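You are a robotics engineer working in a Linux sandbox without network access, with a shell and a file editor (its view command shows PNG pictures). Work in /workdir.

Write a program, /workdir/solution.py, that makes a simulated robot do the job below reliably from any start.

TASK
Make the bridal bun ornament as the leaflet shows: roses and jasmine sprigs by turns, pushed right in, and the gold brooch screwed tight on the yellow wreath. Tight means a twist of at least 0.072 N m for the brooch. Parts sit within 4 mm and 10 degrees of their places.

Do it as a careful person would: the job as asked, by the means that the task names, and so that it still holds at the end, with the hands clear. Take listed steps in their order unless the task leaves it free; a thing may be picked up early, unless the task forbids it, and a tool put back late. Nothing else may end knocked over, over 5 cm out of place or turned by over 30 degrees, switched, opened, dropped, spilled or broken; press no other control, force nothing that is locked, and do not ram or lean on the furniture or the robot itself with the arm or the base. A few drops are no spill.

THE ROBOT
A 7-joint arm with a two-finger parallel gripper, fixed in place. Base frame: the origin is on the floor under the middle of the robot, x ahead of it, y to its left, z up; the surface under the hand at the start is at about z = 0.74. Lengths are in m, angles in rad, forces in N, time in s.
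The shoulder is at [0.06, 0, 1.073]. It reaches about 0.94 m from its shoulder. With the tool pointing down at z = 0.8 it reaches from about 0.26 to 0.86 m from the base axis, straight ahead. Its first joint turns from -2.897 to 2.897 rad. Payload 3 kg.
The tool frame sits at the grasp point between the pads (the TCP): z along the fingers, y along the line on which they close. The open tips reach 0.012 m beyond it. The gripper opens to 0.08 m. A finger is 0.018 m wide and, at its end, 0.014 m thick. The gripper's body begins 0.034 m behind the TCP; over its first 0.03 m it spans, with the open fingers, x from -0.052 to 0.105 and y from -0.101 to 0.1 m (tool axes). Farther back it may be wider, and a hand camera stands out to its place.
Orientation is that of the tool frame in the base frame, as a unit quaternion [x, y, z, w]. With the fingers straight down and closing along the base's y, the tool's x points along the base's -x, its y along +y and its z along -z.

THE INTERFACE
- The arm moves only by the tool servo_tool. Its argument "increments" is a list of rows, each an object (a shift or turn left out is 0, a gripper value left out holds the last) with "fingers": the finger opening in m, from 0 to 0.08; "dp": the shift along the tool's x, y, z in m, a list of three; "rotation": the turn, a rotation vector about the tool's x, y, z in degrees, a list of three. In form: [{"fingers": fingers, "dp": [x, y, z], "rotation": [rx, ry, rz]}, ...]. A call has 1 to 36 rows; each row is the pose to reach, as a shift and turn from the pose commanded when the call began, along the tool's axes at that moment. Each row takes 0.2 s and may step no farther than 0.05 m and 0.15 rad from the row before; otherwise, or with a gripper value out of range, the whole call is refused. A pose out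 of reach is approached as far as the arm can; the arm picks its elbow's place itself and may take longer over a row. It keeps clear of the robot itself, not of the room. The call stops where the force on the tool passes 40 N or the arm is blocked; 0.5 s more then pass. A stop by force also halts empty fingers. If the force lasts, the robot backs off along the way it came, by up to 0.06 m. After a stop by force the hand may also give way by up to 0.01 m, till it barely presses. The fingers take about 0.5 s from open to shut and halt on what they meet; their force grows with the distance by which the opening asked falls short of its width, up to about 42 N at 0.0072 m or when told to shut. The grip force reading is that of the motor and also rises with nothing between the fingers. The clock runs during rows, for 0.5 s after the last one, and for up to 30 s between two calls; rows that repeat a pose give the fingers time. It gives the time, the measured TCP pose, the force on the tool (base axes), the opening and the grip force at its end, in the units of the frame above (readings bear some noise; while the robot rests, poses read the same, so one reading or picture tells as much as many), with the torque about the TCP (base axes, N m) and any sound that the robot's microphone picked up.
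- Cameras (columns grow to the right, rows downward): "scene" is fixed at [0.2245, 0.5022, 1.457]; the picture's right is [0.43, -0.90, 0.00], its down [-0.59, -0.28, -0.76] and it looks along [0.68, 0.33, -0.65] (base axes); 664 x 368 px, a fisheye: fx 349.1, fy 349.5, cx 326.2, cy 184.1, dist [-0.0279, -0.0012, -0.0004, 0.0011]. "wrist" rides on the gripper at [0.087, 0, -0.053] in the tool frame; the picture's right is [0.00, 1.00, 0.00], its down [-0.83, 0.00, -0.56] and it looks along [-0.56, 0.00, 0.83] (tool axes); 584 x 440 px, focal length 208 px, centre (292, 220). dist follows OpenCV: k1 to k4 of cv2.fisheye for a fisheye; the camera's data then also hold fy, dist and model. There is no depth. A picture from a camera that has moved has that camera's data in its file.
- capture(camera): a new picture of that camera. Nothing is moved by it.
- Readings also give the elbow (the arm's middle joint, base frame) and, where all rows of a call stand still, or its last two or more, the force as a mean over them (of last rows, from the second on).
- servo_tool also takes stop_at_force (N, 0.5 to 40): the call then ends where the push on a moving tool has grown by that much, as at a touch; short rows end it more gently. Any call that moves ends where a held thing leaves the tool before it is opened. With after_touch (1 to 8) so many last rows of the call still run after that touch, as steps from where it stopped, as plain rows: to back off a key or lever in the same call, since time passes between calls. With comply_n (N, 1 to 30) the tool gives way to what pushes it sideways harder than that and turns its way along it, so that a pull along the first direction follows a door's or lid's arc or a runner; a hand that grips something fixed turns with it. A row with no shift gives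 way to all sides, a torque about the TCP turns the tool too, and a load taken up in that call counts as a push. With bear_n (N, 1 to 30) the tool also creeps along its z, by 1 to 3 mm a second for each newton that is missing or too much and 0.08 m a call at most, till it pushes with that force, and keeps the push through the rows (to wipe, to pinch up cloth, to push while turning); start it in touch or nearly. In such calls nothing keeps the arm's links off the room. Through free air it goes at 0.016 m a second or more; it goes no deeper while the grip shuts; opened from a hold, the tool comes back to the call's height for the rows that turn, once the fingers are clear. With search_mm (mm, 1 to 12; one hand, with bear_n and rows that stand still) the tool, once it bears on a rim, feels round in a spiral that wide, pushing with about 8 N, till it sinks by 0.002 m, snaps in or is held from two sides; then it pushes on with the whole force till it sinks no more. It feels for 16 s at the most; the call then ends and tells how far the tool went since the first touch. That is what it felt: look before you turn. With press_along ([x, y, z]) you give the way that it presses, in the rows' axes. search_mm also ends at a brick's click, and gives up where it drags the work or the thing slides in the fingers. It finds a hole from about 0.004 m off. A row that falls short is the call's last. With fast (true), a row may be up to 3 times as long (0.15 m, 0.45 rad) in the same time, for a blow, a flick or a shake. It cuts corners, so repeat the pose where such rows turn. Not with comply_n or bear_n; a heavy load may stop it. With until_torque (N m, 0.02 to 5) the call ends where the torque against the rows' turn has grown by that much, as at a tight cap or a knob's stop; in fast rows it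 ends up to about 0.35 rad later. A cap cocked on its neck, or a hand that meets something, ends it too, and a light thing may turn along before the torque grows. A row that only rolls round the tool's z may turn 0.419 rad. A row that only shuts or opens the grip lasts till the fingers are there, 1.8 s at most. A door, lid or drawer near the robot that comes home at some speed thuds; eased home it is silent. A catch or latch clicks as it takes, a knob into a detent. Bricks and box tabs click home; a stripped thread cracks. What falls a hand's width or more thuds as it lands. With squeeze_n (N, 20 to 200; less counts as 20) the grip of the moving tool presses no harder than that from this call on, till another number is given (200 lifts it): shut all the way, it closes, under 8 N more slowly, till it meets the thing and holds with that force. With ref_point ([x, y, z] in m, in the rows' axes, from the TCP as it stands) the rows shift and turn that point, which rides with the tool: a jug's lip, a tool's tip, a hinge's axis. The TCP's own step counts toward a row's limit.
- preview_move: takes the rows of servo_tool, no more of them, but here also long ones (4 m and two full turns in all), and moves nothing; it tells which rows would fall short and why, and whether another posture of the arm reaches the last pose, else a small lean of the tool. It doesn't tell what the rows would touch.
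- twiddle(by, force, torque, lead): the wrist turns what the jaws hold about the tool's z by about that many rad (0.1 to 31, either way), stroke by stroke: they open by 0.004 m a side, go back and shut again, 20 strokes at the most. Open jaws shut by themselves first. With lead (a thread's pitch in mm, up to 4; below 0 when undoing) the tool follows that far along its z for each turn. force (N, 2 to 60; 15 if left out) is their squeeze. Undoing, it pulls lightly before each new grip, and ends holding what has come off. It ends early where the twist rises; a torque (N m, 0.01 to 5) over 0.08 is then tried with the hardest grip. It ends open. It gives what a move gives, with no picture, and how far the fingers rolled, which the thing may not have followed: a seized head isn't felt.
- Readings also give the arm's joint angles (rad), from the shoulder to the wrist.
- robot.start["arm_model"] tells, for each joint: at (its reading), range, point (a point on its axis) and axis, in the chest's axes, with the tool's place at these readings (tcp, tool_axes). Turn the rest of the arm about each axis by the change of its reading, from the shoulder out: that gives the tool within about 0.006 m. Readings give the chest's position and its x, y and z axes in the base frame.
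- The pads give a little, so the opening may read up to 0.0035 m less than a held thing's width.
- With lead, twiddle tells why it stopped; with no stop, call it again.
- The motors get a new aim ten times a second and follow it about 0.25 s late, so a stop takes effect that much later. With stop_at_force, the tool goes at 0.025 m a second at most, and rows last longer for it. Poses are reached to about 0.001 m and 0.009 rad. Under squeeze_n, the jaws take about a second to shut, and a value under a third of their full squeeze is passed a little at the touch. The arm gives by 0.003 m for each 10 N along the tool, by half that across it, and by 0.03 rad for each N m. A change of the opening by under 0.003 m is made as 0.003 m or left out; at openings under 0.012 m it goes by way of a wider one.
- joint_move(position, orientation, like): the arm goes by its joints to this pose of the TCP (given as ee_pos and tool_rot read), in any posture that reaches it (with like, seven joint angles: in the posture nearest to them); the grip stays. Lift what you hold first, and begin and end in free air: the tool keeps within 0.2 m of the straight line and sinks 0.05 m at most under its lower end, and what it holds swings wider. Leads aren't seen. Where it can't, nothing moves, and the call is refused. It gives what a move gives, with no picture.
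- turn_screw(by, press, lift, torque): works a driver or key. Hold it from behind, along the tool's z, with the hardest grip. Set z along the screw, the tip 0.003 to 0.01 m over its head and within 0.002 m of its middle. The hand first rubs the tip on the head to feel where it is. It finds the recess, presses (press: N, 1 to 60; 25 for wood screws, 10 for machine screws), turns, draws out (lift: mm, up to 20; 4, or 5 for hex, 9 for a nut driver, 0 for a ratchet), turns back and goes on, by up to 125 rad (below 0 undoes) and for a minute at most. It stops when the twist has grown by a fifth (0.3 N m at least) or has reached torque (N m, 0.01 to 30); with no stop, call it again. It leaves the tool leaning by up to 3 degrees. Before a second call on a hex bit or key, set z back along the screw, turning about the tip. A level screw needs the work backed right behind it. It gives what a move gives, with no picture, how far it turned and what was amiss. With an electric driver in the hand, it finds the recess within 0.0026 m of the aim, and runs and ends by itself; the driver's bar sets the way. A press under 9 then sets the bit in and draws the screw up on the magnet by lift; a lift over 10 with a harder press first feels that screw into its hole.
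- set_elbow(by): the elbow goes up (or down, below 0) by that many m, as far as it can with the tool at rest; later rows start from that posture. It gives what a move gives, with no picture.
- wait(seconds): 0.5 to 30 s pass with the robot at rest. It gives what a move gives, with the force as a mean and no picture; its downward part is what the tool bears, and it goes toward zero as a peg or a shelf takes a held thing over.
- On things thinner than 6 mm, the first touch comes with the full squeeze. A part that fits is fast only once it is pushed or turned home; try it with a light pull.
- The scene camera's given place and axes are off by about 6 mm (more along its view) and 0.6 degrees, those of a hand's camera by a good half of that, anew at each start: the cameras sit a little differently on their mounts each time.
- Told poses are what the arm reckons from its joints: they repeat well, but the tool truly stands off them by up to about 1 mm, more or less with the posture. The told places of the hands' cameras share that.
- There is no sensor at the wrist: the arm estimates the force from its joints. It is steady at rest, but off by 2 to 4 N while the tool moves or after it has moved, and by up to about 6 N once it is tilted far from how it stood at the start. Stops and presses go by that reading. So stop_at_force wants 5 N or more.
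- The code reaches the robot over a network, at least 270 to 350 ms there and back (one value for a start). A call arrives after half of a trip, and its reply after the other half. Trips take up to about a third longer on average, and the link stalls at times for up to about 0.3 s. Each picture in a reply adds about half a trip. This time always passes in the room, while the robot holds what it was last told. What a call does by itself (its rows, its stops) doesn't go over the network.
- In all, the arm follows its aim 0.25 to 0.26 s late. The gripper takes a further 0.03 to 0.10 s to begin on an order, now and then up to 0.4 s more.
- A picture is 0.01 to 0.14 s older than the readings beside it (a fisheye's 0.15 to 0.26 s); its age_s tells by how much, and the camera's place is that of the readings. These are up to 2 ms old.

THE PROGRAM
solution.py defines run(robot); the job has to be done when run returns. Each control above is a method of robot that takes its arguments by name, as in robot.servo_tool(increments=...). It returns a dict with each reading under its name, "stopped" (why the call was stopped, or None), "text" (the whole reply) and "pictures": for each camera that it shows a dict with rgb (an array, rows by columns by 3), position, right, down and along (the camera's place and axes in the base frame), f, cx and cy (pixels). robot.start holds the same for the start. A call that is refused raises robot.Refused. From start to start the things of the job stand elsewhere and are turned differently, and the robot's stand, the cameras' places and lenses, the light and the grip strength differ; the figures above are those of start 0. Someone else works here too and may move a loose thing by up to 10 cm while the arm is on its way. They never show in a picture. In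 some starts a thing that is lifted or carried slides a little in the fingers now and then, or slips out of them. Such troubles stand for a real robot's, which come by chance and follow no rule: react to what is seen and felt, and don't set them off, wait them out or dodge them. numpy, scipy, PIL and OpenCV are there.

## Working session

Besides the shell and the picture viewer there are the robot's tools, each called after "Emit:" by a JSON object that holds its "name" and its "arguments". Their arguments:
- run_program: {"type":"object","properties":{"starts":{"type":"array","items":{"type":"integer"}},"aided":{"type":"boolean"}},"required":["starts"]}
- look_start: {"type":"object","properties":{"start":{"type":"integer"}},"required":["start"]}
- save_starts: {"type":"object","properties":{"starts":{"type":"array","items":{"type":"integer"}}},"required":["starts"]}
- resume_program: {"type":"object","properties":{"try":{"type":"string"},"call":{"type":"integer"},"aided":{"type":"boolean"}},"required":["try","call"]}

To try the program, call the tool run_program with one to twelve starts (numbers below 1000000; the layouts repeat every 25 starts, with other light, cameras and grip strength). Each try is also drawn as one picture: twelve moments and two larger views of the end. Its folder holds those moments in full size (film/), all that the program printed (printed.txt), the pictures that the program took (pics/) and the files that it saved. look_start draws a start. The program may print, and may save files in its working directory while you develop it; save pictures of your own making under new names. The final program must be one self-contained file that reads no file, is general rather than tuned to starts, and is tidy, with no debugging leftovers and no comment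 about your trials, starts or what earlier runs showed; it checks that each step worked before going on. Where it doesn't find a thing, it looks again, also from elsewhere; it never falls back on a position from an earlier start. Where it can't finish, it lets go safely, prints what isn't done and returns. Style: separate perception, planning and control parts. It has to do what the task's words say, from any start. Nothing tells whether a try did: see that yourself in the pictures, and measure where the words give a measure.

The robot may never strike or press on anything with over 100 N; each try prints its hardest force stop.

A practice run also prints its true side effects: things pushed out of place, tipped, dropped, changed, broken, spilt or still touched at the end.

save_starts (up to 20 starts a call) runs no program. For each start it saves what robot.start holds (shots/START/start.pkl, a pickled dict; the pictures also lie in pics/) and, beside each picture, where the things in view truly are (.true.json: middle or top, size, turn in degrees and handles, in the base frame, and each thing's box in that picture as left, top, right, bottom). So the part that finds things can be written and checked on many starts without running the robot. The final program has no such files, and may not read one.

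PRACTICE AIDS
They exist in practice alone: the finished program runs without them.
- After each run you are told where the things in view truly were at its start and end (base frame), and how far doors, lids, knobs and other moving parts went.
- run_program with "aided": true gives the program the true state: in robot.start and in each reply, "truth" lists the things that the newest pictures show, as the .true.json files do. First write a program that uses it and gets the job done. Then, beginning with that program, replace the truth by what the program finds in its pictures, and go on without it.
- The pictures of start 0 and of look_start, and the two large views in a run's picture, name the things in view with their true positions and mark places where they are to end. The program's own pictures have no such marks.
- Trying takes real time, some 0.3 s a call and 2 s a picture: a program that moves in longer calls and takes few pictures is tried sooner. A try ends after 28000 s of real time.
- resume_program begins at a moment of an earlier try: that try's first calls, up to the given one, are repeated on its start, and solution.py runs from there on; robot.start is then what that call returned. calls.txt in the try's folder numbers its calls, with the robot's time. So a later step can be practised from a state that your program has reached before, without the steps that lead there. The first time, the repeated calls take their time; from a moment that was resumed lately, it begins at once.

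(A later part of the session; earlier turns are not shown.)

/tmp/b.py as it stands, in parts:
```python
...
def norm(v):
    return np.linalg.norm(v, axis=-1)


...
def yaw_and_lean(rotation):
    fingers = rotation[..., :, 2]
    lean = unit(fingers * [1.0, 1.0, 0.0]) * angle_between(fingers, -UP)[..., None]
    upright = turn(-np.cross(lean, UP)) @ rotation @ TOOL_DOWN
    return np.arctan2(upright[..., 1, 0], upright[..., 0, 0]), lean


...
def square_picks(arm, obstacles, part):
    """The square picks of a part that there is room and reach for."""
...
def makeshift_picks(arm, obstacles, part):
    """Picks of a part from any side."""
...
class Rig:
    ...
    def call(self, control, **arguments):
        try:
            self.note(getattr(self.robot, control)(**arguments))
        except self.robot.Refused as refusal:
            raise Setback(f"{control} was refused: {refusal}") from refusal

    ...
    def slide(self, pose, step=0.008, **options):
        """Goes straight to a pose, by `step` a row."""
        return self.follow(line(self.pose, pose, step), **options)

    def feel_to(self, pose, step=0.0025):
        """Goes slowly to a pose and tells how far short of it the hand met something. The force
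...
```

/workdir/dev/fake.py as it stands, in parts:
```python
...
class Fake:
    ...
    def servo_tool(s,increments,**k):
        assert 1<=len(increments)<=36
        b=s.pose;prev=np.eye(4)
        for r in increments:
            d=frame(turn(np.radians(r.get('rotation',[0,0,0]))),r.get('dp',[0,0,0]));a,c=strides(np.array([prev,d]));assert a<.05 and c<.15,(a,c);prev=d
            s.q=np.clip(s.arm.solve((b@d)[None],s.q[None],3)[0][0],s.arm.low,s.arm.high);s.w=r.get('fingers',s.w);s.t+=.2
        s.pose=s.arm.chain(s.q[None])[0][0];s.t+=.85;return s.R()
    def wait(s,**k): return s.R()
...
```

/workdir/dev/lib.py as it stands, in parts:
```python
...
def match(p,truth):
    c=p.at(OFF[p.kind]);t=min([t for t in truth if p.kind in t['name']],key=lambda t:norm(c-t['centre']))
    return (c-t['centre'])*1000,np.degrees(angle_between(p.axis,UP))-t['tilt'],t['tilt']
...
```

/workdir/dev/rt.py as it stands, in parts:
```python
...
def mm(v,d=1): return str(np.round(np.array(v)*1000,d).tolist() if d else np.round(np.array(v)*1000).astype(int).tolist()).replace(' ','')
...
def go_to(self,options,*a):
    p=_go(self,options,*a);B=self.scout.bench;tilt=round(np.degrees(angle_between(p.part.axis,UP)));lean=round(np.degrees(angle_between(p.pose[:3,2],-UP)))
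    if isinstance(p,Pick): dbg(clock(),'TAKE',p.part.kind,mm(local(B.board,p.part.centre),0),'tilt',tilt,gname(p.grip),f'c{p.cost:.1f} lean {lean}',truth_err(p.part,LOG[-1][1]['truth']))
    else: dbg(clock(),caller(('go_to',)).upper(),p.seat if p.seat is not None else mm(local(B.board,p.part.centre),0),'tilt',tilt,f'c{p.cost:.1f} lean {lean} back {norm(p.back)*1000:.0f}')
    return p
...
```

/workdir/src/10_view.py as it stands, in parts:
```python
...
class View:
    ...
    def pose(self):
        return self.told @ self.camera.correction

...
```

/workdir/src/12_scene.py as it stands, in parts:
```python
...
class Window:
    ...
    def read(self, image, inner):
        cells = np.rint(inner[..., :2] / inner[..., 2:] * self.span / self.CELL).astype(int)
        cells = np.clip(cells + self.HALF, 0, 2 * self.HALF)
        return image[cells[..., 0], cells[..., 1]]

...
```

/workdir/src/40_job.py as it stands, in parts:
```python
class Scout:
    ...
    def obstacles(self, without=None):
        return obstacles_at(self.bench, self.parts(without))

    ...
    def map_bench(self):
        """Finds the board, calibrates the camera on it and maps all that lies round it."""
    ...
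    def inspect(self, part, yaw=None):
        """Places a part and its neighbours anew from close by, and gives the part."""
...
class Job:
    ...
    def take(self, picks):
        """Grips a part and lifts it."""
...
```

```bash
cd /workdir && for d in runs/035_start28 runs/036_start28 runs/037_start28; do echo == $d; cat $d/printed.txt | cut -c1-230 | head -45; done
```

```text
== runs/035_start28
B 29.8/0.1 | 26.9/0.1 | 22.4/2.1 LEFT 1: | 20.2/2.5 LEFT 1: => 20.2/2.5 5.4s
C 20.5/0.1 LEFT 11 => 20.5/0.2 3.2s
D 19.5/2.1 LEFT 4: => 19.2/1.7 2.1s
F 20.5/1.8 => 20.5/1.4 10.2s
A 20.5/0.1 => 20.5/0.0 1.2s
B 29.4/0.0 | 26.6/0.1 | 23.4/0.0 | 20.5/0.1 => 20.5/0.1 4.8s
C 21.4/0.1 => 21.4/0.0 3.2s
D 20.5/0.1 => 20.5/0.0 1.8s
F 20.5/0.1 => 20.5/0.0 4.8s
A 20.5/0.1 => 20.5/0.0 1.2s
B 29.4/0.0 | 26.6/0.0 | 23.4/0.1 | 20.5/0.0 => 20.5/0.1 5.9s
C 21.4/0.1 => 21.4/0.1 3.3s
D 20.5/0.1 => 20.5/0.0 1.8s
F 20.5/0.1 => 20.5/0.0 4.9s
A 20.5/0.0 => 20.5/0.1 1.0s
B 29.4/0.0 | 26.6/0.0 | 23.4/0.0 | 20.5/0.0 => 20.5/0.0 5.1s
C 20.5/0.1 => 20.5/0.1 3.2s
D 20.5/0.0 => 20.5/0.0 1.6s
F 20.5/0.0 => 20.5/0.0 4.8s
A 20.5/0.0 => 20.5/0.0 1.2s
== runs/036_start28
jasmine [468,520,780] a-0d4 tilt 0
   Q23.5 22.1/1.6L 21.8/2.5 | 25.0/0.1 25.0/0.0 | 25.6/0.0 23.0/1.8
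   P23.5 23.7/0.0L 23.7/1.9 | 23.4/1.2 23.4/1.3 | 23.4/0.2 23.4/1.0
   T23.5 22.4/0.8 22.4/1.1 | 23.4/0.1 23.4/0.8 | 23.4/0.5 23.4/0.1
   R22   21.8/2.1 21.4/1.5L | 21.1/2.3 20.8/2.4 | 22.4/0.2 22.4/2.2
   S20.5 19.8/3.1L 19.8/3.3 | 20.5/2.2 20.2/1.1L | 20.5/0.0L 21.4/1.6
   A20.5 20.5/0.0L 20.8/1.4 | 20.5/1.3 20.8/1.3L | 21.1/2.2 21.1/3.3
jasmine [391,440,757] a55d4 tilt 58
   Q23.5 23.7/4.6 23.4/3.6L | 25.0/0.2 25.0/0.0 | 25.0/0.1 25.0/0.1
   P23.5 23.4/1.0 23.7/1.8L | 24.0/2.0 24.0/1.7 | 23.7/1.8 23.7/1.8
   T23.5 23.0/1.9L 23.0/2.2 | 22.1/2.4 21.8/2.3 | 24.6/0.0 24.6/0.0
   R22   20.8/2.2L 21.8/1.1 | 21.8/2.5L 21.4/2.1 | 22.1/0.8 22.1/0.8L
   S20.5 19.2/3.3L 19.2/3.2 | 20.8/2.2 20.8/1.2 | 20.8/1.5 20.5/1.5L
   A20.5 21.1/2.9 21.1/2.9 | 19.8/2.2L 19.8/2.4 | 19.5/2.9L 19.5/2.6
jasmine [446,379,765] a70d6 tilt 90
   Q23.5 23.0/2.1L 23.4/2.8 | 24.0/1.7 24.0/2.6 | 23.0/1.5 23.4/2.1
   P23.5 24.0/1.6 24.0/2.6 | 23.7/1.4 23.7/2.0 | 23.7/0.9 23.7/0.9
   T23.5 22.7/1.2L 22.4/1.3 | 22.1/2.3 21.8/1.1 | 23.7/0.0 23.7/0.4
   R22   21.8/0.0L 22.1/0.8 | 22.4/2.6 22.4/2.7 | 22.4/2.8 22.4/1.2
   S20.5 20.8/2.2 20.8/1.9 | 20.5/0.0L 20.8/1.2 | 20.2/0.0L 20.5/0.9
   A20.5 19.5/3.1L 19.5/2.6 | 19.5/2.3L 19.5/2.0 | 20.2/1.6L 19.8/1.3
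rose [508,362,765] a70d6 tilt 90
   Q23.5 23.4/2.3L 23.4/1.8 | 25.0/0.1 25.0/0.1 | 23.7/0.1 23.7/0.0
   P23.5 23.7/0.3 23.7/0.6 | 23.7/1.6 23.7/2.4 | 23.7/0.1 23.7/0.0
   T23.5 22.7/1.5L 22.7/1.0 | 23.7/1.0 23.7/0.6 | 23.7/0.1 23.7/0.0
   R22   22.1/1.7 22.1/1.1L | 22.4/2.1 22.4/2.7
   S20.5 20.5/3.3 20.5/2.6L | 20.5/0.1L 21.1/2.1
   A20.5 20.5/0.1L 20.8/1.7 | 19.8/1.9L 19.8/1.4
rose [507,652,756] a45d4 tilt 54
   Q23.5 23.4/3.1 23.0/2.8L | 23.0/2.6 23.4/2.8L | 22.4/28.0 23.7/2.4L
   P23.5 24.0/3.0 24.0/3.0 | 24.0/2.4 24.0/3.3 | 23.0/2.8L 22.7/1.9
   T23.5 23.4/3.1 23.4/3.4L | 24.0/2.4 24.0/2.8 | 23.0/3.3L 23.0/3.0
   R22   21.8/3.5L 21.8/2.4 | 22.4/1.7 22.4/1.2 | 21.4/2.3L 21.4/1.9
   S20.5 20.5/4.6 19.8/3.5L | 20.8/3.2 20.8/2.3 | 20.5/3.2 20.5/2.9L
   A20.5 21.1/3.6 20.8/2.6 | 19.8/4.6L 19.5/3.8 | 19.2/4.8L 19.2/3.8
jasmine [304,819,765] a70d6 tilt 90
   Q23.5 22.7/1.5L 22.7/2.0 | 25.9/0.1 23.7/2.2L | 24.0/2.7 24.0/1.9
   P23.5 23.0/1.9L 22.7/1.5 | 23.7/0.1L 23.4/1.2 | 23.4/0.9 23.7/1.8L
   T23.5 24.0/0.1L 24.0/1.6 | 22.4/2.6 22.7/2.7 | 22.4/1.9 22.4/2.7
   R22   22.7/2.9 22.4/1.5 | 21.1/1.7L 21.1/2.0 | 21.1/2.1L 21.1/1.7
   S20.5 19.2/3.4L 19.2/3.9 | 19.8/3.0L 19.8/2.8 | 20.8/2.3 20.8/1.5
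   A20.5 20.8/2.0 20.8/2.2 | 19.8/3.4L 19.8/2.9 | 19.8/2.8L 19.8/2.9
== runs/037_start28
jasmine [467,520,780] a-0d4 tilt 0
   23 22.4/1.3L 23.0/1.3 21.8/2.7L 23.0/1.3 20.8/3.9L 22.1/0.9L 22.1/1.7L 23.0/1.4 22.1/0.8 23.0/1.0 22.1/2.6 23.4/3.0 19.2/17.3 23.4/3.0 23.7/0.1 22.1/2.0 22.1/2.0 22.1/2.2 21.8/2.3L 23.4/2.2 23.4/2.3 19.2/18.5 23.7/1.1 23.0/1.1 
jasmine [391,440,758] a55d4 tilt 58
   22 21.8/0.0L 22.7/2.8 22.1/1.7 21.8/3.0L 22.4/2.5 22.4/3.1 21.8/0.0L 22.4/1.0 21.1/1.5L 21.4/1.5L 21.8/2.6L 21.8/2.3L 22.1/1.7 22.7/2.4 22.4/2.0 21.1/1.7L 21.1/1.5L 22.4/0.1L 22.4/2.7 21.4/2.2L 21.4/0.2L 22.4/2.0L 16.0/12.6L 22
jasmine [446,379,765] a70d6 tilt 90
   23 22.1/0.8L 22.4/1.7L 22.7/2.2L 23.4/2.1 22.4/1.8L 23.0/1.8 22.7/1.4L 23.4/2.1 22.7/2.0L 23.0/1.9 23.0/1.9L 23.7/2.6 23.0/1.3L 22.4/2.4L 22.4/0.9L 23.4/0.0L 22.4/1.8 22.1/1.3L 22.1/1.5L 22.4/1.3L 22.1/1.5L 22.1/2.0L 22.1/2.0L 
rose [508,362,765] a70d6 tilt 90
   23 22.1/1.2L 22.4/0.0L 23.4/2.3 23.0/1.9 22.4/2.8L 23.0/2.6 22.4/2.4L 23.0/1.8 22.1/1.8L 22.1/2.1L 22.4/2.0L 22.4/2.3L 22.4/1.9L 22.4/2.0 22.1/1.5L 22.1/1.9L 22.4/2.0L 22.4/2.4L 22.4/1.9L 22.4/1.8L 22.4/2.4L 22.1/1.3L 22.4/1.7L
rose [507,653,756] a45d4 tilt 54
   24 23.0/1.9L 23.4/2.9L 24.6/3.0 24.3/2.5 24.6/2.7 24.3/2.8 24.3/3.1 23.7/0.1L 23.4/0.1L 24.6/2.9 24.3/2.6 23.4/2.7 23.7/0.0L 24.6/2.6 24.6/2.3 24.6/3.4 24.6/2.4 24.6/3.0 23.4/2.3L 24.0/0.1L 23.4/3.0L 24.3/2.3 24.3/2.9 21.4/2.7L
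jasmine [304,820,765] a70d6 tilt 90
   24 23.0/2.1 24.6/2.4 24.3/2.1 23.0/1.9 22.4/1.2 23.4/2.8 24.3/0.0L 24.6/1.4 24.6/1.9 24.3/2.2 22.7/1.6 24.3/2.2 25.0/1.6 23.0/2.5 23.0/2.4 24.6/2.2 24.6/1.1 22.4/1.9 24.3/2.1 23.0/1.9 24.6/2.2 24.3/2.2 22.7/2.0 24.3/2.4 24.3/0.
rose [271,572,765] a90d6 tilt 91
   22 20.5/3.2L 21.8/0.2L 21.8/2.0 21.8/1.1 22.4/1.7 21.4/1.5L 21.4/1.0L 20.8/1.9L 22.1/1.5 21.4/1.0L 21.8/1.2 22.1/1.0 21.4/1.7L 20.8/1.4L 22.1/1.7 21.4/1.5L 21.1/2.4L 22.4/1.9 21.8/1.1L 21.8/1.1L 22.1/0.9 21.8/1.2L 22.1/1.7 22.1
```

```bash
cd /workdir && grep -n -A14 '^60s v11 TAKE' runs/056_start114/dbg.txt | cut -c1-200; ls runs/056_start114; head -c 600 runs/056_start114/calls.txt; grep -n "66\.[0-9]" runs/056_start114/calls.txt | head -3 | cut -c1-200
```

```text
25:60s v11 TAKE jasmine [-121,43,13] tilt 90 a85k13d8 c6.8 lean 7 TRUE err [-1.3,-0.3,-0.3] dtilt 0 (90)
26-  view 11 take
27- glimpse 11 hover ok 0.98 0.86 d[0.5,0.2,-0.8] a85k13d53>a88k13d52 TRUE err [-1.4,-0.0,0.2] dtilt 0 (90)
28-  65.1 take w37.3/0.0 F[0,1,2] err [-0.2,0.8,-0.0] 0.3    
29-  66.4 shut_on w22.1/32.5 F[0,1,1]     
30-  67.3 take w22.8/0.9 F[0,-1,0] err [2.4,4.4,-37.7] 0.4 stopped in row 1: the held thing left the tool; the commanded pose is now the measured one   
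31-  69.2 take w22.8/0.3 F[0,-1,-1] err [0.1,0.2,-0.7] 0.3    
32-  70.5 feels_hold w22.8/0.5 F[0,-1,0]     
33-  71.9 feels_hold w22.8/1.1 F[0,-1,-1]     
34-  74.7 lay_down w22.8/1.0 F[0,0,2] err [0.1,0.2,0.1] 0.6    
35-75s v12 LAY_DOWN [-275,-75,15] tilt 75 c0.7 lean 10 back 45
36-  78.7 lay_down w22.8/1.6 F[0,0,0] err [-0.1,0.0,0.1] 0.7    
37-  80.0 let_go w38.9/0.0 F[0,0,0]     
38-  82.1 let_go w38.9/0.3 F[1,1,-1] err [0.2,0.1,-0.0] 0.0    
39-  88.7 inspect w79.5/0.2 F[0,0,2] err [0.6,-0.3,-0.3] 0.4    
calls.txt
dbg.txt
film
film.png
log00.pkl
log01.pkl
log02.pkl
log03.pkl
log04.pkl
log05.pkl
pics
printed.txt
solution.py
world.pkl
1 0.2 s capture
2 4.0 s servo_tool
3 4.3 s capture
4 7.9 s servo_tool
5 8.3 s capture
6 11.3 s servo_tool
7 11.8 s capture
8 15.7 s servo_tool
9 16.1 s capture
10 20.4 s servo_tool
11 20.7 s capture
12 25.1 s servo_tool
13 25.5 s capture
14 28.2 s servo_tool
15 28.6 s capture
16 32.4 s servo_tool
17 32.7 s capture
18 49.8 s servo_tool
19 50.1 s capture
20 52.5 s servo_tool
21 52.9 s capture
22 58.2 s servo_tool
23 59.9 s servo_tool
24 60.2 s capture
25 65.1 s servo_tool
26 66.4 s servo_tool
27 67.3 s servo_tool
28 69.2 s servo_tool
29 70.5 s wait
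30 71.9 s wait
31 74.7 s servo_tool
32 78.7 s s26:26 66.4 s servo_tool
167:167 366.7 s servo_tool
265:265 666.0 s servo_tool
```

```bash
cd /workdir && cat > solution.py <<'E'
import os
assert os.path.exists('/workdir/dev/rt.py'); open('/workdir/dev/rt.py').read()
def run(robot):
    print(robot.start['grip_width'], robot.start['grip_force'])
E
```

```text
(no output)
```

Emit:
{"name": "resume_program", "arguments": {"try": "056_start114", "call": 28, "aided": true}}

```text
start 114: the program ran to its end; ended at 69 s after 0 calls; force stops 0; side effects: juda jasmine2 broken; juda jasmine2 is still touched; picture: runs/057_start114/film.png
truly, at the start (base frame, m): rose pin middle [0.293, 0.403, 0.764], turned -122.0 degrees; jasmine sprig middle [0.409, 0.497, 0.765], turned -40.0 degrees; rose pin middle [0.333, 0.447, 0.765], turned 147.0 degrees; jasmine sprig middle [0.298, 0.696, 0.765], turned -90.0 degrees; rose pin middle [0.273, 0.851, 0.766], turned 124.0 degrees; jasmine sprig middle [0.227, 0.792, 0.765], turned 139.0 degrees; rose pin middle [0.351, 0.675, 0.778], turned -162.0 degrees; jasmine sprig middle [0.382, 0.332, 0.766], turned -25.0 degrees; rose pin middle [0.146, 0.664, 0.765], turned 132.0 degrees; jasmine sprig middle [0.492, 0.437, 0.765], turned -152.0 degrees; crown wreath middle [0.142, 0.774, 0.768], turned -45.0 degrees; brooch middle [0.528, 0.389, 0.771], turned 135.0 degrees; bun pad middle [0.344, 0.587, 0.793], turned -45.0 degrees; bun board middle [0.337, 0.58, 0.759], turned -45.0 degrees
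truly, at the end (base frame, m): rose pin middle [0.293, 0.403, 0.764], turned -122.0 degrees; jasmine sprig middle [0.409, 0.497, 0.765], turned -40.0 degrees; rose pin middle [0.333, 0.447, 0.765], turned 147.0 degrees; jasmine sprig middle [0.297, 0.696, 0.81], turned -90.0 degrees; rose pin middle [0.273, 0.851, 0.766], turned 124.0 degrees; jasmine sprig middle [0.227, 0.792, 0.765], turned 139.0 degrees; rose pin middle [0.351, 0.675, 0.778], turned -162.0 degrees; jasmine sprig middle [0.382, 0.332, 0.766], turned -25.0 degrees; rose pin middle [0.146, 0.664, 0.765], turned 132.0 degrees; jasmine sprig middle [0.492, 0.437, 0.765], turned -152.0 degrees; crown wreath middle [0.142, 0.774, 0.768], turned -45.0 degrees; brooch middle [0.528, 0.389, 0.771], turned 135.0 degrees; bun pad middle [0.344, 0.587, 0.793], turned -45.0 degrees; bun board middle [0.337, 0.58, 0.759], turned -45.0 degrees; bun ornament leaflet middle [0.515, 0.789, 0.873], turned -49.0 degrees; silk kerchief middle [0.144, 1.076, 0.765], its own corners [[0.081, 0.986, 0.804], [0.014, 1.082, 0.74], [0.27, 1.148, 0.741], [0.267, 1.024, 0.776]], 27% lying open
0.0228 0.9
```

```bash
cd /workdir && cat > solution.py <<'E'
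open('/workdir/dev/rt.py').read()
def run(robot):
    def rows(ws,**k):
        r=robot.servo_tool(increments=[{'fingers':w/1000} if w else {} for w in ws],**k)
        t=r['clock']-T[0];T[0]=r['clock']
        return f"{r['grip_width']*1000:.1f}/{r['grip_force']}"+('L' if r['stopped'] else '')+f'({t:.1f})'
    T=[robot.start['clock']]
    for name,seq in (('25',[25]),('24+3',[24,24,24,24]),('23+3',[23,23,23,23])):
        out=[]
        for rep in range(14):
            out.append(rows(seq));rows([37])
        print(name,*out)
E
```

```text
(no output)
```

Emit:
{"name": "resume_program", "arguments": {"try": "056_start114", "call": 25, "aided": true}}

```text
start 114: the program ran to its end; ended at 195 s after 84 calls; force stops 0; side effects: none; picture: runs/058_start114/film.png
truly, at the start (base frame, m): rose pin middle [0.293, 0.403, 0.764], turned -122.0 degrees; jasmine sprig middle [0.409, 0.497, 0.765], turned -40.0 degrees; rose pin middle [0.333, 0.447, 0.765], turned 147.0 degrees; jasmine sprig middle [0.298, 0.696, 0.765], turned -90.0 degrees; rose pin middle [0.273, 0.851, 0.766], turned 124.0 degrees; jasmine sprig middle [0.227, 0.792, 0.765], turned 139.0 degrees; rose pin middle [0.351, 0.675, 0.778], turned -162.0 degrees; jasmine sprig middle [0.382, 0.332, 0.766], turned -25.0 degrees; rose pin middle [0.146, 0.664, 0.765], turned 132.0 degrees; jasmine sprig middle [0.492, 0.437, 0.765], turned -152.0 degrees; crown wreath middle [0.142, 0.774, 0.768], turned -45.0 degrees; brooch middle [0.528, 0.389, 0.771], turned 135.0 degrees; bun pad middle [0.344, 0.587, 0.793], turned -45.0 degrees; bun board middle [0.337, 0.58, 0.759], turned -45.0 degrees
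truly, at the end (base frame, m): rose pin middle [0.293, 0.403, 0.764], turned -122.0 degrees; jasmine sprig middle [0.409, 0.497, 0.765], turned -40.0 degrees; rose pin middle [0.333, 0.447, 0.765], turned 147.0 degrees; jasmine sprig middle [0.295, 0.7, 0.765], turned -78.0 degrees; jasmine sprig middle [0.227, 0.792, 0.765], turned 139.0 degrees; rose pin middle [0.351, 0.675, 0.778], turned -162.0 degrees; jasmine sprig middle [0.382, 0.332, 0.766], turned -25.0 degrees; rose pin middle [0.146, 0.664, 0.765], turned 132.0 degrees; jasmine sprig middle [0.492, 0.437, 0.765], turned -152.0 degrees; crown wreath middle [0.142, 0.774, 0.768], turned -45.0 degrees; brooch middle [0.528, 0.389, 0.771], turned 135.0 degrees; bun pad middle [0.344, 0.587, 0.793], turned -45.0 degrees; bun board middle [0.337, 0.58, 0.759], turned -45.0 degrees; bun ornament leaflet middle [0.515, 0.789, 0.873], turned -49.0 degrees; silk kerchief middle [0.144, 1.076, 0.765], its own corners [[0.081, 0.986, 0.804], [0.014, 1.082, 0.74], [0.27, 1.148, 0.741], [0.267, 1.024, 0.776]], 27% lying open
25 23.8/1.6L(1.6) 24.8/0.6L(1.6) 25.1/1.4(1.1) 25.4/0.9(1.1) 22.4/3.6L(1.4) 22.4/3.0L(1.4) 24.8/1.0L(1.5) 25.1/1.6(1.2) 25.1/1.1(1.2) 23.1/4.0L(1.7) 25.1/0.6(1.3) 25.1/1.1(1.1) 25.4/1.3L(1.4) 25.4/0.8(5.9)
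24+3 24.4/0.1(2.0) 25.1/0.0(2.0) 24.1/1.2(1.9) 24.4/0.8(1.9) 25.1/0.1(2.1) 24.1/0.1(1.8) 24.8/0.1(2.2) 24.1/0.6(1.9) 24.1/0.7(1.9) 25.1/0.2(2.1) 24.1/0.2(1.9) 24.4/0.7(1.9) 25.1/0.0(2.3) 24.1/0.8(1.9)
23+3 22.8/0.0L(1.7) 23.1/1.0L(1.6) 23.1/0.2(1.9) 22.8/0.2(2.4) 22.8/0.6L(1.6) 22.8/0.6L(1.4) 23.1/0.3L(1.6) 23.1/0.4(1.9) 24.1/0.1(2.6) 23.1/0.2(1.9) 22.8/0.0(1.9) 23.1/0.2(2.0) 23.1/0.4(1.8) 24.1/0.1(2.0)
```

```bash
cd /workdir && python - <<'E'
import re,glob,numpy as np,collections
L=open('runs/037_start28/printed.txt').read().split('\n')
for a,b in zip(L[::2],L[1::2]):
    v=[(float(x),float(y),z) for x,y,z in re.findall(r'([\d.]+)/([\d.]+)(L?)',b)]
    print(a,b.split()[0],'L',sum(z=='L' for *_,z in v),'slack',sum(y<.5 for _,y,_ in v),[q for q in v if q[1]>5])
# all natural shut_on events
C=collections.Counter();dur=collections.defaultdict(list)
for f in sorted(glob.glob('runs/0[45]*/dbg.txt')):
    prev=None;take=None
    for l in open(f):
        if ' TAKE ' in l: take=l.split();first=True
        m=re.match(r'\s+([\d.]+) (\w+) w([\d.]+)/([\d.]+) F',l)
        if not m: continue
        t,w,g=float(m[1]),float(m[3]),float(m[4])
        if m[2]=='shut_on' and take and first and take[3] in('rose','jasmine'):
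            first=False;Lf='left' in l
            cls=('L' if Lf else 'n')+('deep' if w<19.5 else 'spike' if g>10 else '')
            stand=int(take[6])<10
            C[take[3],stand,cls]+=1;dur[cls].append(round(t-prev,1))
            if 'spike' in cls: print(f.split('/')[1],take[3],take[6:8],round(t-prev,1),w,g)
        prev=t
for k in sorted(C): print(k,C[k])
for k in dur: print(k,np.percentile(dur[k],[5,25,50,75,95]))
E
```

```text
jasmine [467,520,780] a-0d4 tilt 0 23 L 6 slack 2 [(19.2, 17.3, ''), (19.2, 18.5, '')]
jasmine [391,440,758] a55d4 tilt 58 22 L 14 slack 4 [(16.0, 12.6, 'L')]
jasmine [446,379,765] a70d6 tilt 90 23 L 20 slack 2 []
rose [508,362,765] a70d6 tilt 90 23 L 20 slack 2 []
rose [507,653,756] a45d4 tilt 54 24 L 9 slack 4 []
jasmine [304,820,765] a70d6 tilt 90 24 L 1 slack 1 []
rose [271,572,765] a90d6 tilt 91 22 L 14 slack 1 []
042_start45 rose ['92', 'a93k-66d8'] 2.0 19.6 15.7
042_start45 rose ['139', 'a-177k28d13'] 1.4 22.3 20.8
051_start67 jasmine ['90', 'a90d4'] 1.3 22.5 13.3
056_start114 jasmine ['90', 'a85k13d8'] 1.3 22.1 32.5
('jasmine', False, 'L') 130
('jasmine', False, 'Ldeep') 9
('jasmine', False, 'n') 248
('jasmine', False, 'nspike') 2
('jasmine', True, 'L') 8
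('jasmine', True, 'n') 15
('rose', False, 'L') 143
('rose', False, 'Ldeep') 7
('rose', False, 'Lspike') 1
('rose', False, 'n') 221
('rose', False, 'nspike') 1
('rose', True, 'L') 3
('rose', True, 'n') 1
L [1.3 1.4 1.4 1.5 1.7]
n [1.   1.2  1.3  1.3  1.48]
Ldeep [1.4   1.5   1.6   1.7   1.925]
Lspike [2. 2. 2. 2. 2.]
nspike [1.3  1.3  1.3  1.35 1.39]
```

```bash
cd /workdir && cat > solution.py <<'E'
open('/workdir/dev/rt.py').read()
def run(robot):
    r=robot.servo_tool(increments=[{'fingers':0.023}]*3)
    print(r['clock'],r['grip_width'],r['grip_force'],r['stopped'])
    for k in range(3):
        r=robot.wait(seconds=0.5);print(r['clock'],r['grip_width'],r['grip_force'],r['stopped'])
E
```

```text
(no output)
```

Emit:
{"name": "resume_program", "arguments": {"try": "056_start114", "call": 25, "aided": true}}

```text
start 114: the program ran to its end; ended at 71 s after 4 calls; force stops 0; side effects: juda jasmine2 broken; juda jasmine2 is still touched; picture: runs/059_start114/film.png
truly, at the start (base frame, m): rose pin middle [0.293, 0.403, 0.764], turned -122.0 degrees; jasmine sprig middle [0.409, 0.497, 0.765], turned -40.0 degrees; rose pin middle [0.333, 0.447, 0.765], turned 147.0 degrees; jasmine sprig middle [0.298, 0.696, 0.765], turned -90.0 degrees; rose pin middle [0.273, 0.851, 0.766], turned 124.0 degrees; jasmine sprig middle [0.227, 0.792, 0.765], turned 139.0 degrees; rose pin middle [0.351, 0.675, 0.778], turned -162.0 degrees; jasmine sprig middle [0.382, 0.332, 0.766], turned -25.0 degrees; rose pin middle [0.146, 0.664, 0.765], turned 132.0 degrees; jasmine sprig middle [0.492, 0.437, 0.765], turned -152.0 degrees; crown wreath middle [0.142, 0.774, 0.768], turned -45.0 degrees; brooch middle [0.528, 0.389, 0.771],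 turned 135.0 degrees; bun pad middle [0.344, 0.587, 0.793], turned -45.0 degrees; bun board middle [0.337, 0.58, 0.759], turned -45.0 degrees
truly, at the end (base frame, m): rose pin middle [0.293, 0.403, 0.764], turned -122.0 degrees; jasmine sprig middle [0.409, 0.497, 0.765], turned -40.0 degrees; rose pin middle [0.333, 0.447, 0.765], turned 147.0 degrees; jasmine sprig middle [0.298, 0.697, 0.765], turned -90.0 degrees; jasmine sprig middle [0.227, 0.792, 0.765], turned 139.0 degrees; rose pin middle [0.351, 0.675, 0.778], turned -162.0 degrees; jasmine sprig middle [0.382, 0.332, 0.766], turned -25.0 degrees; rose pin middle [0.146, 0.664, 0.765], turned 132.0 degrees; jasmine sprig middle [0.492, 0.437, 0.765], turned -152.0 degrees; crown wreath middle [0.142, 0.774, 0.768], turned -45.0 degrees; brooch middle [0.528, 0.389, 0.771], turned 135.0 degrees; bun pad middle [0.344, 0.587, 0.793], turned -45.0 degrees; bun board middle [0.337, 0.58, 0.759], turned -45.0 degrees; bun ornament leaflet middle [0.515, 0.789, 0.873], turned -49.0 degrees; silk kerchief middle [0.144, 1.076, 0.765], its own corners [[0.081, 0.986, 0.804], [0.014, 1.082, 0.74], [0.27, 1.148, 0.741], [0.267, 1.024, 0.776]], 27% lying open
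66.8 0.0224 0.0 stopped in row 3: the held thing left the tool; the commanded pose is now the measured one
68.2 0.0228 0.5 None
69.7 0.0228 0.5 None
71.0 0.0228 0.7 None
```

```bash
cd /workdir && cat > solution.py <<'E'
open('/workdir/dev/rt.py').read()
def run(robot):
    r=robot.servo_tool(increments=[{'fingers':0.023}],squeeze_n=20)
    print(r['clock'],r['grip_width'],r['grip_force'],r['stopped'])
    for k in range(2):
        r=robot.wait(seconds=0.5);print(r['clock'],r['grip_width'],r['grip_force'],r['stopped'])
    r=robot.capture(camera='wrist');print([t for t in r['truth'] if 'jasm' in t['name']][:2])
E
```

```text
(no output)
```

Emit:
{"name": "resume_program", "arguments": {"try": "056_start114", "call": 25, "aided": true}}

```text
start 114: the program ran to its end; ended at 70 s after 4 calls; force stops 0; side effects: juda jasmine2 is still touched; picture: runs/060_start114/film.png
truly, at the start (base frame, m): rose pin middle [0.293, 0.403, 0.764], turned -122.0 degrees; jasmine sprig middle [0.409, 0.497, 0.765], turned -40.0 degrees; rose pin middle [0.333, 0.447, 0.765], turned 147.0 degrees; jasmine sprig middle [0.298, 0.696, 0.765], turned -90.0 degrees; rose pin middle [0.273, 0.851, 0.766], turned 124.0 degrees; jasmine sprig middle [0.227, 0.792, 0.765], turned 139.0 degrees; rose pin middle [0.351, 0.675, 0.778], turned -162.0 degrees; jasmine sprig middle [0.382, 0.332, 0.766], turned -25.0 degrees; rose pin middle [0.146, 0.664, 0.765], turned 132.0 degrees; jasmine sprig middle [0.492, 0.437, 0.765], turned -152.0 degrees; crown wreath middle [0.142, 0.774, 0.768], turned -45.0 degrees; brooch middle [0.528, 0.389, 0.771], turned 135.0 degrees; bun pad middle [0.344, 0.587, 0.793], turned -45.0 degrees; bun board middle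 [0.337, 0.58, 0.759], turned -45.0 degrees
truly, at the end (base frame, m): rose pin middle [0.293, 0.403, 0.764], turned -122.0 degrees; jasmine sprig middle [0.409, 0.497, 0.765], turned -40.0 degrees; rose pin middle [0.333, 0.447, 0.765], turned 147.0 degrees; jasmine sprig middle [0.298, 0.697, 0.765], turned -90.0 degrees; jasmine sprig middle [0.227, 0.792, 0.765], turned 139.0 degrees; rose pin middle [0.351, 0.675, 0.778], turned -162.0 degrees; jasmine sprig middle [0.382, 0.332, 0.766], turned -25.0 degrees; rose pin middle [0.146, 0.664, 0.765], turned 132.0 degrees; jasmine sprig middle [0.492, 0.437, 0.765], turned -152.0 degrees; crown wreath middle [0.142, 0.774, 0.768], turned -45.0 degrees; brooch middle [0.528, 0.389, 0.771], turned 135.0 degrees; bun pad middle [0.344, 0.587, 0.793], turned -45.0 degrees; bun board middle [0.337, 0.58, 0.759], turned -45.0 degrees; bun ornament leaflet middle [0.515, 0.789, 0.873], turned -49.0 degrees; silk kerchief middle [0.144, 1.076, 0.765], its own corners [[0.081, 0.986, 0.804], [0.014, 1.082, 0.74], [0.27, 1.148, 0.741], [0.267, 1.024, 0.776]], 27% lying open
66.8 0.0234 2.0 None
68.3 0.0234 1.4 None
69.7 0.0234 1.4 None
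[{'name': 'jasmine sprig', 'centre': [0.409, 0.497, 0.765], 'size': [0.027, 0.027, 0.052], 'yaw': -40.0, 'tilt': 90, 'foot_top_z': [0.749, 0.781]}, {'name': 'jasmine sprig', 'centre': [0.298, 0.697, 0.765], 'size': [0.027, 0.027, 0.052], 'yaw': -90.0, 'tilt': 90, 'foot_top_z': [0.749, 0.781]}]
```

```bash
cd /workdir && cat > solution.py <<'E'
open('/workdir/dev/rt.py').read()
def run(robot):
    r=robot.servo_tool(increments=[{'fingers':0.0}],squeeze_n=20)
    print(r['clock'],r['grip_width'],r['grip_force'],r['stopped'],r.get('sound'))
    for k in range(4):
        r=robot.wait(seconds=0.5);print(r['clock'],r['grip_width'],r['grip_force'],r['stopped'],r.get('sound'))
E
```

```text
(no output)
```

Emit:
{"name": "resume_program", "arguments": {"try": "056_start114", "call": 25}}

```text
start 114: the program ran to its end; ended at 73 s after 5 calls; force stops 0; side effects: juda jasmine2 broken; juda jasmine2 is still touched; picture: runs/061_start114/film.png
truly, at the start (base frame, m): rose pin middle [0.293, 0.403, 0.764], turned -122.0 degrees; jasmine sprig middle [0.409, 0.497, 0.765], turned -40.0 degrees; rose pin middle [0.333, 0.447, 0.765], turned 147.0 degrees; jasmine sprig middle [0.298, 0.696, 0.765], turned -90.0 degrees; rose pin middle [0.273, 0.851, 0.766], turned 124.0 degrees; jasmine sprig middle [0.227, 0.792, 0.765], turned 139.0 degrees; rose pin middle [0.351, 0.675, 0.778], turned -162.0 degrees; jasmine sprig middle [0.382, 0.332, 0.766], turned -25.0 degrees; rose pin middle [0.146, 0.664, 0.765], turned 132.0 degrees; jasmine sprig middle [0.492, 0.437, 0.765], turned -152.0 degrees; crown wreath middle [0.142, 0.774, 0.768], turned -45.0 degrees; brooch middle [0.528, 0.389, 0.771], turned 135.0 degrees; bun pad middle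 [0.344, 0.587, 0.793], turned -45.0 degrees; bun board middle [0.337, 0.58, 0.759], turned -45.0 degrees
truly, at the end (base frame, m): rose pin middle [0.293, 0.403, 0.764], turned -122.0 degrees; jasmine sprig middle [0.409, 0.497, 0.765], turned -40.0 degrees; rose pin middle [0.333, 0.447, 0.765], turned 147.0 degrees; jasmine sprig middle [0.298, 0.697, 0.765], turned -90.0 degrees; jasmine sprig middle [0.227, 0.792, 0.765], turned 139.0 degrees; rose pin middle [0.351, 0.675, 0.778], turned -162.0 degrees; jasmine sprig middle [0.382, 0.332, 0.766], turned -25.0 degrees; rose pin middle [0.146, 0.664, 0.765], turned 132.0 degrees; jasmine sprig middle [0.492, 0.437, 0.765], turned -152.0 degrees; crown wreath middle [0.142, 0.774, 0.768], turned -45.0 degrees; brooch middle [0.528, 0.389, 0.771], turned 135.0 degrees; bun pad middle [0.344, 0.587, 0.793], turned -45.0 degrees; bun board middle [0.337, 0.58, 0.759], turned -45.0 degrees; bun ornament leaflet middle [0.515, 0.789, 0.873], turned -49.0 degrees; silk kerchief middle [0.144, 1.076, 0.765], its own corners [[0.081, 0.986, 0.804], [0.014, 1.082, 0.74], [0.27, 1.148, 0.741], [0.267, 1.024, 0.776]], 27% lying open
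66.8 0.0211 8.8 None None
68.3 0.0139 14.9 None None
69.7 0.0119 17.0 None None
71.1 0.0119 17.0 None None
72.4 0.0119 17.2 None None
```

```bash
cd /workdir && cat > dev/s25.py <<'E'
exec(open('/workdir/dev/rt.py').read())
Q={'squeeze_n':20}
S=[('P23',37,23,{}),('P24',37,24,{}),('Q23',37,23,Q),('Q22',37,22,Q),('T23',30,23,{}),('U23',30,23,Q)]
def run(robot):
    j=Job(robot);s=j.scout;rig=j.rig;R=[]
    def rows(ws,**k):
        t=rig.reply['clock']
        rig.call('servo_tool',increments=[{'fingers':w/1000} if w else {} for w in ws],**k)
        return (round(rig.opening*1000,1),rig.squeeze,bool(rig.stopped),round(rig.reply['clock']-t,1))
    try:
        s.map_bench()
        k0=int(abs(robot.start['ee_pos'][0])*1e4)
        for i,p in enumerate([p for p in s.loose if p.kind=='jasmine']):
            name,op,w,k=S[(k0+i)%6];rec=[];R.append((name,p.at(-.016),rec))
            for block in range(5):
                if len(rec)>=100: break
                try:
                    p=min([q for q in s.loose if q.kind=='jasmine'],key=lambda q:norm(q.centre-p.centre))
                    mk=lambda p:sorted(square_picks(rig.arm,s.obstacles(p),p) or makeshift_picks(rig.arm,s.obstacles(p),p),key=lambda k:k.cost)[:10]
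                    ks=mk(p)
                    if not ks: break
                    p=s.inspect(p,yaw_and_lean(ks[0].pose[:3,:3])[0]);pick=j.go_to(mk(p));j.tried=[];rig.feel_to(pick.pose);dead=0
                    for rep in range(34):
                        rows([min(op,pick.opening*1000)],squeeze_n=200)
                        rec.append((rows([w],**k),rows([0,0])))
                        dead=dead+1 if max(rec[-1][0][1],rec[-1][1][1])<.4 else 0
                        if dead>2: break
                    rows([pick.opening*1000],squeeze_n=200);rig.slide(pick.way()[0])
                except Setback as e: pass
            print(name,mm(R[-1][1][:2],0),len(rec))
    finally: pickle.dump(R,open('grips.pkl','wb'))
E
echo "exec(open('/workdir/dev/s25.py').read())" > solution.py
```

```text
(no output)
```

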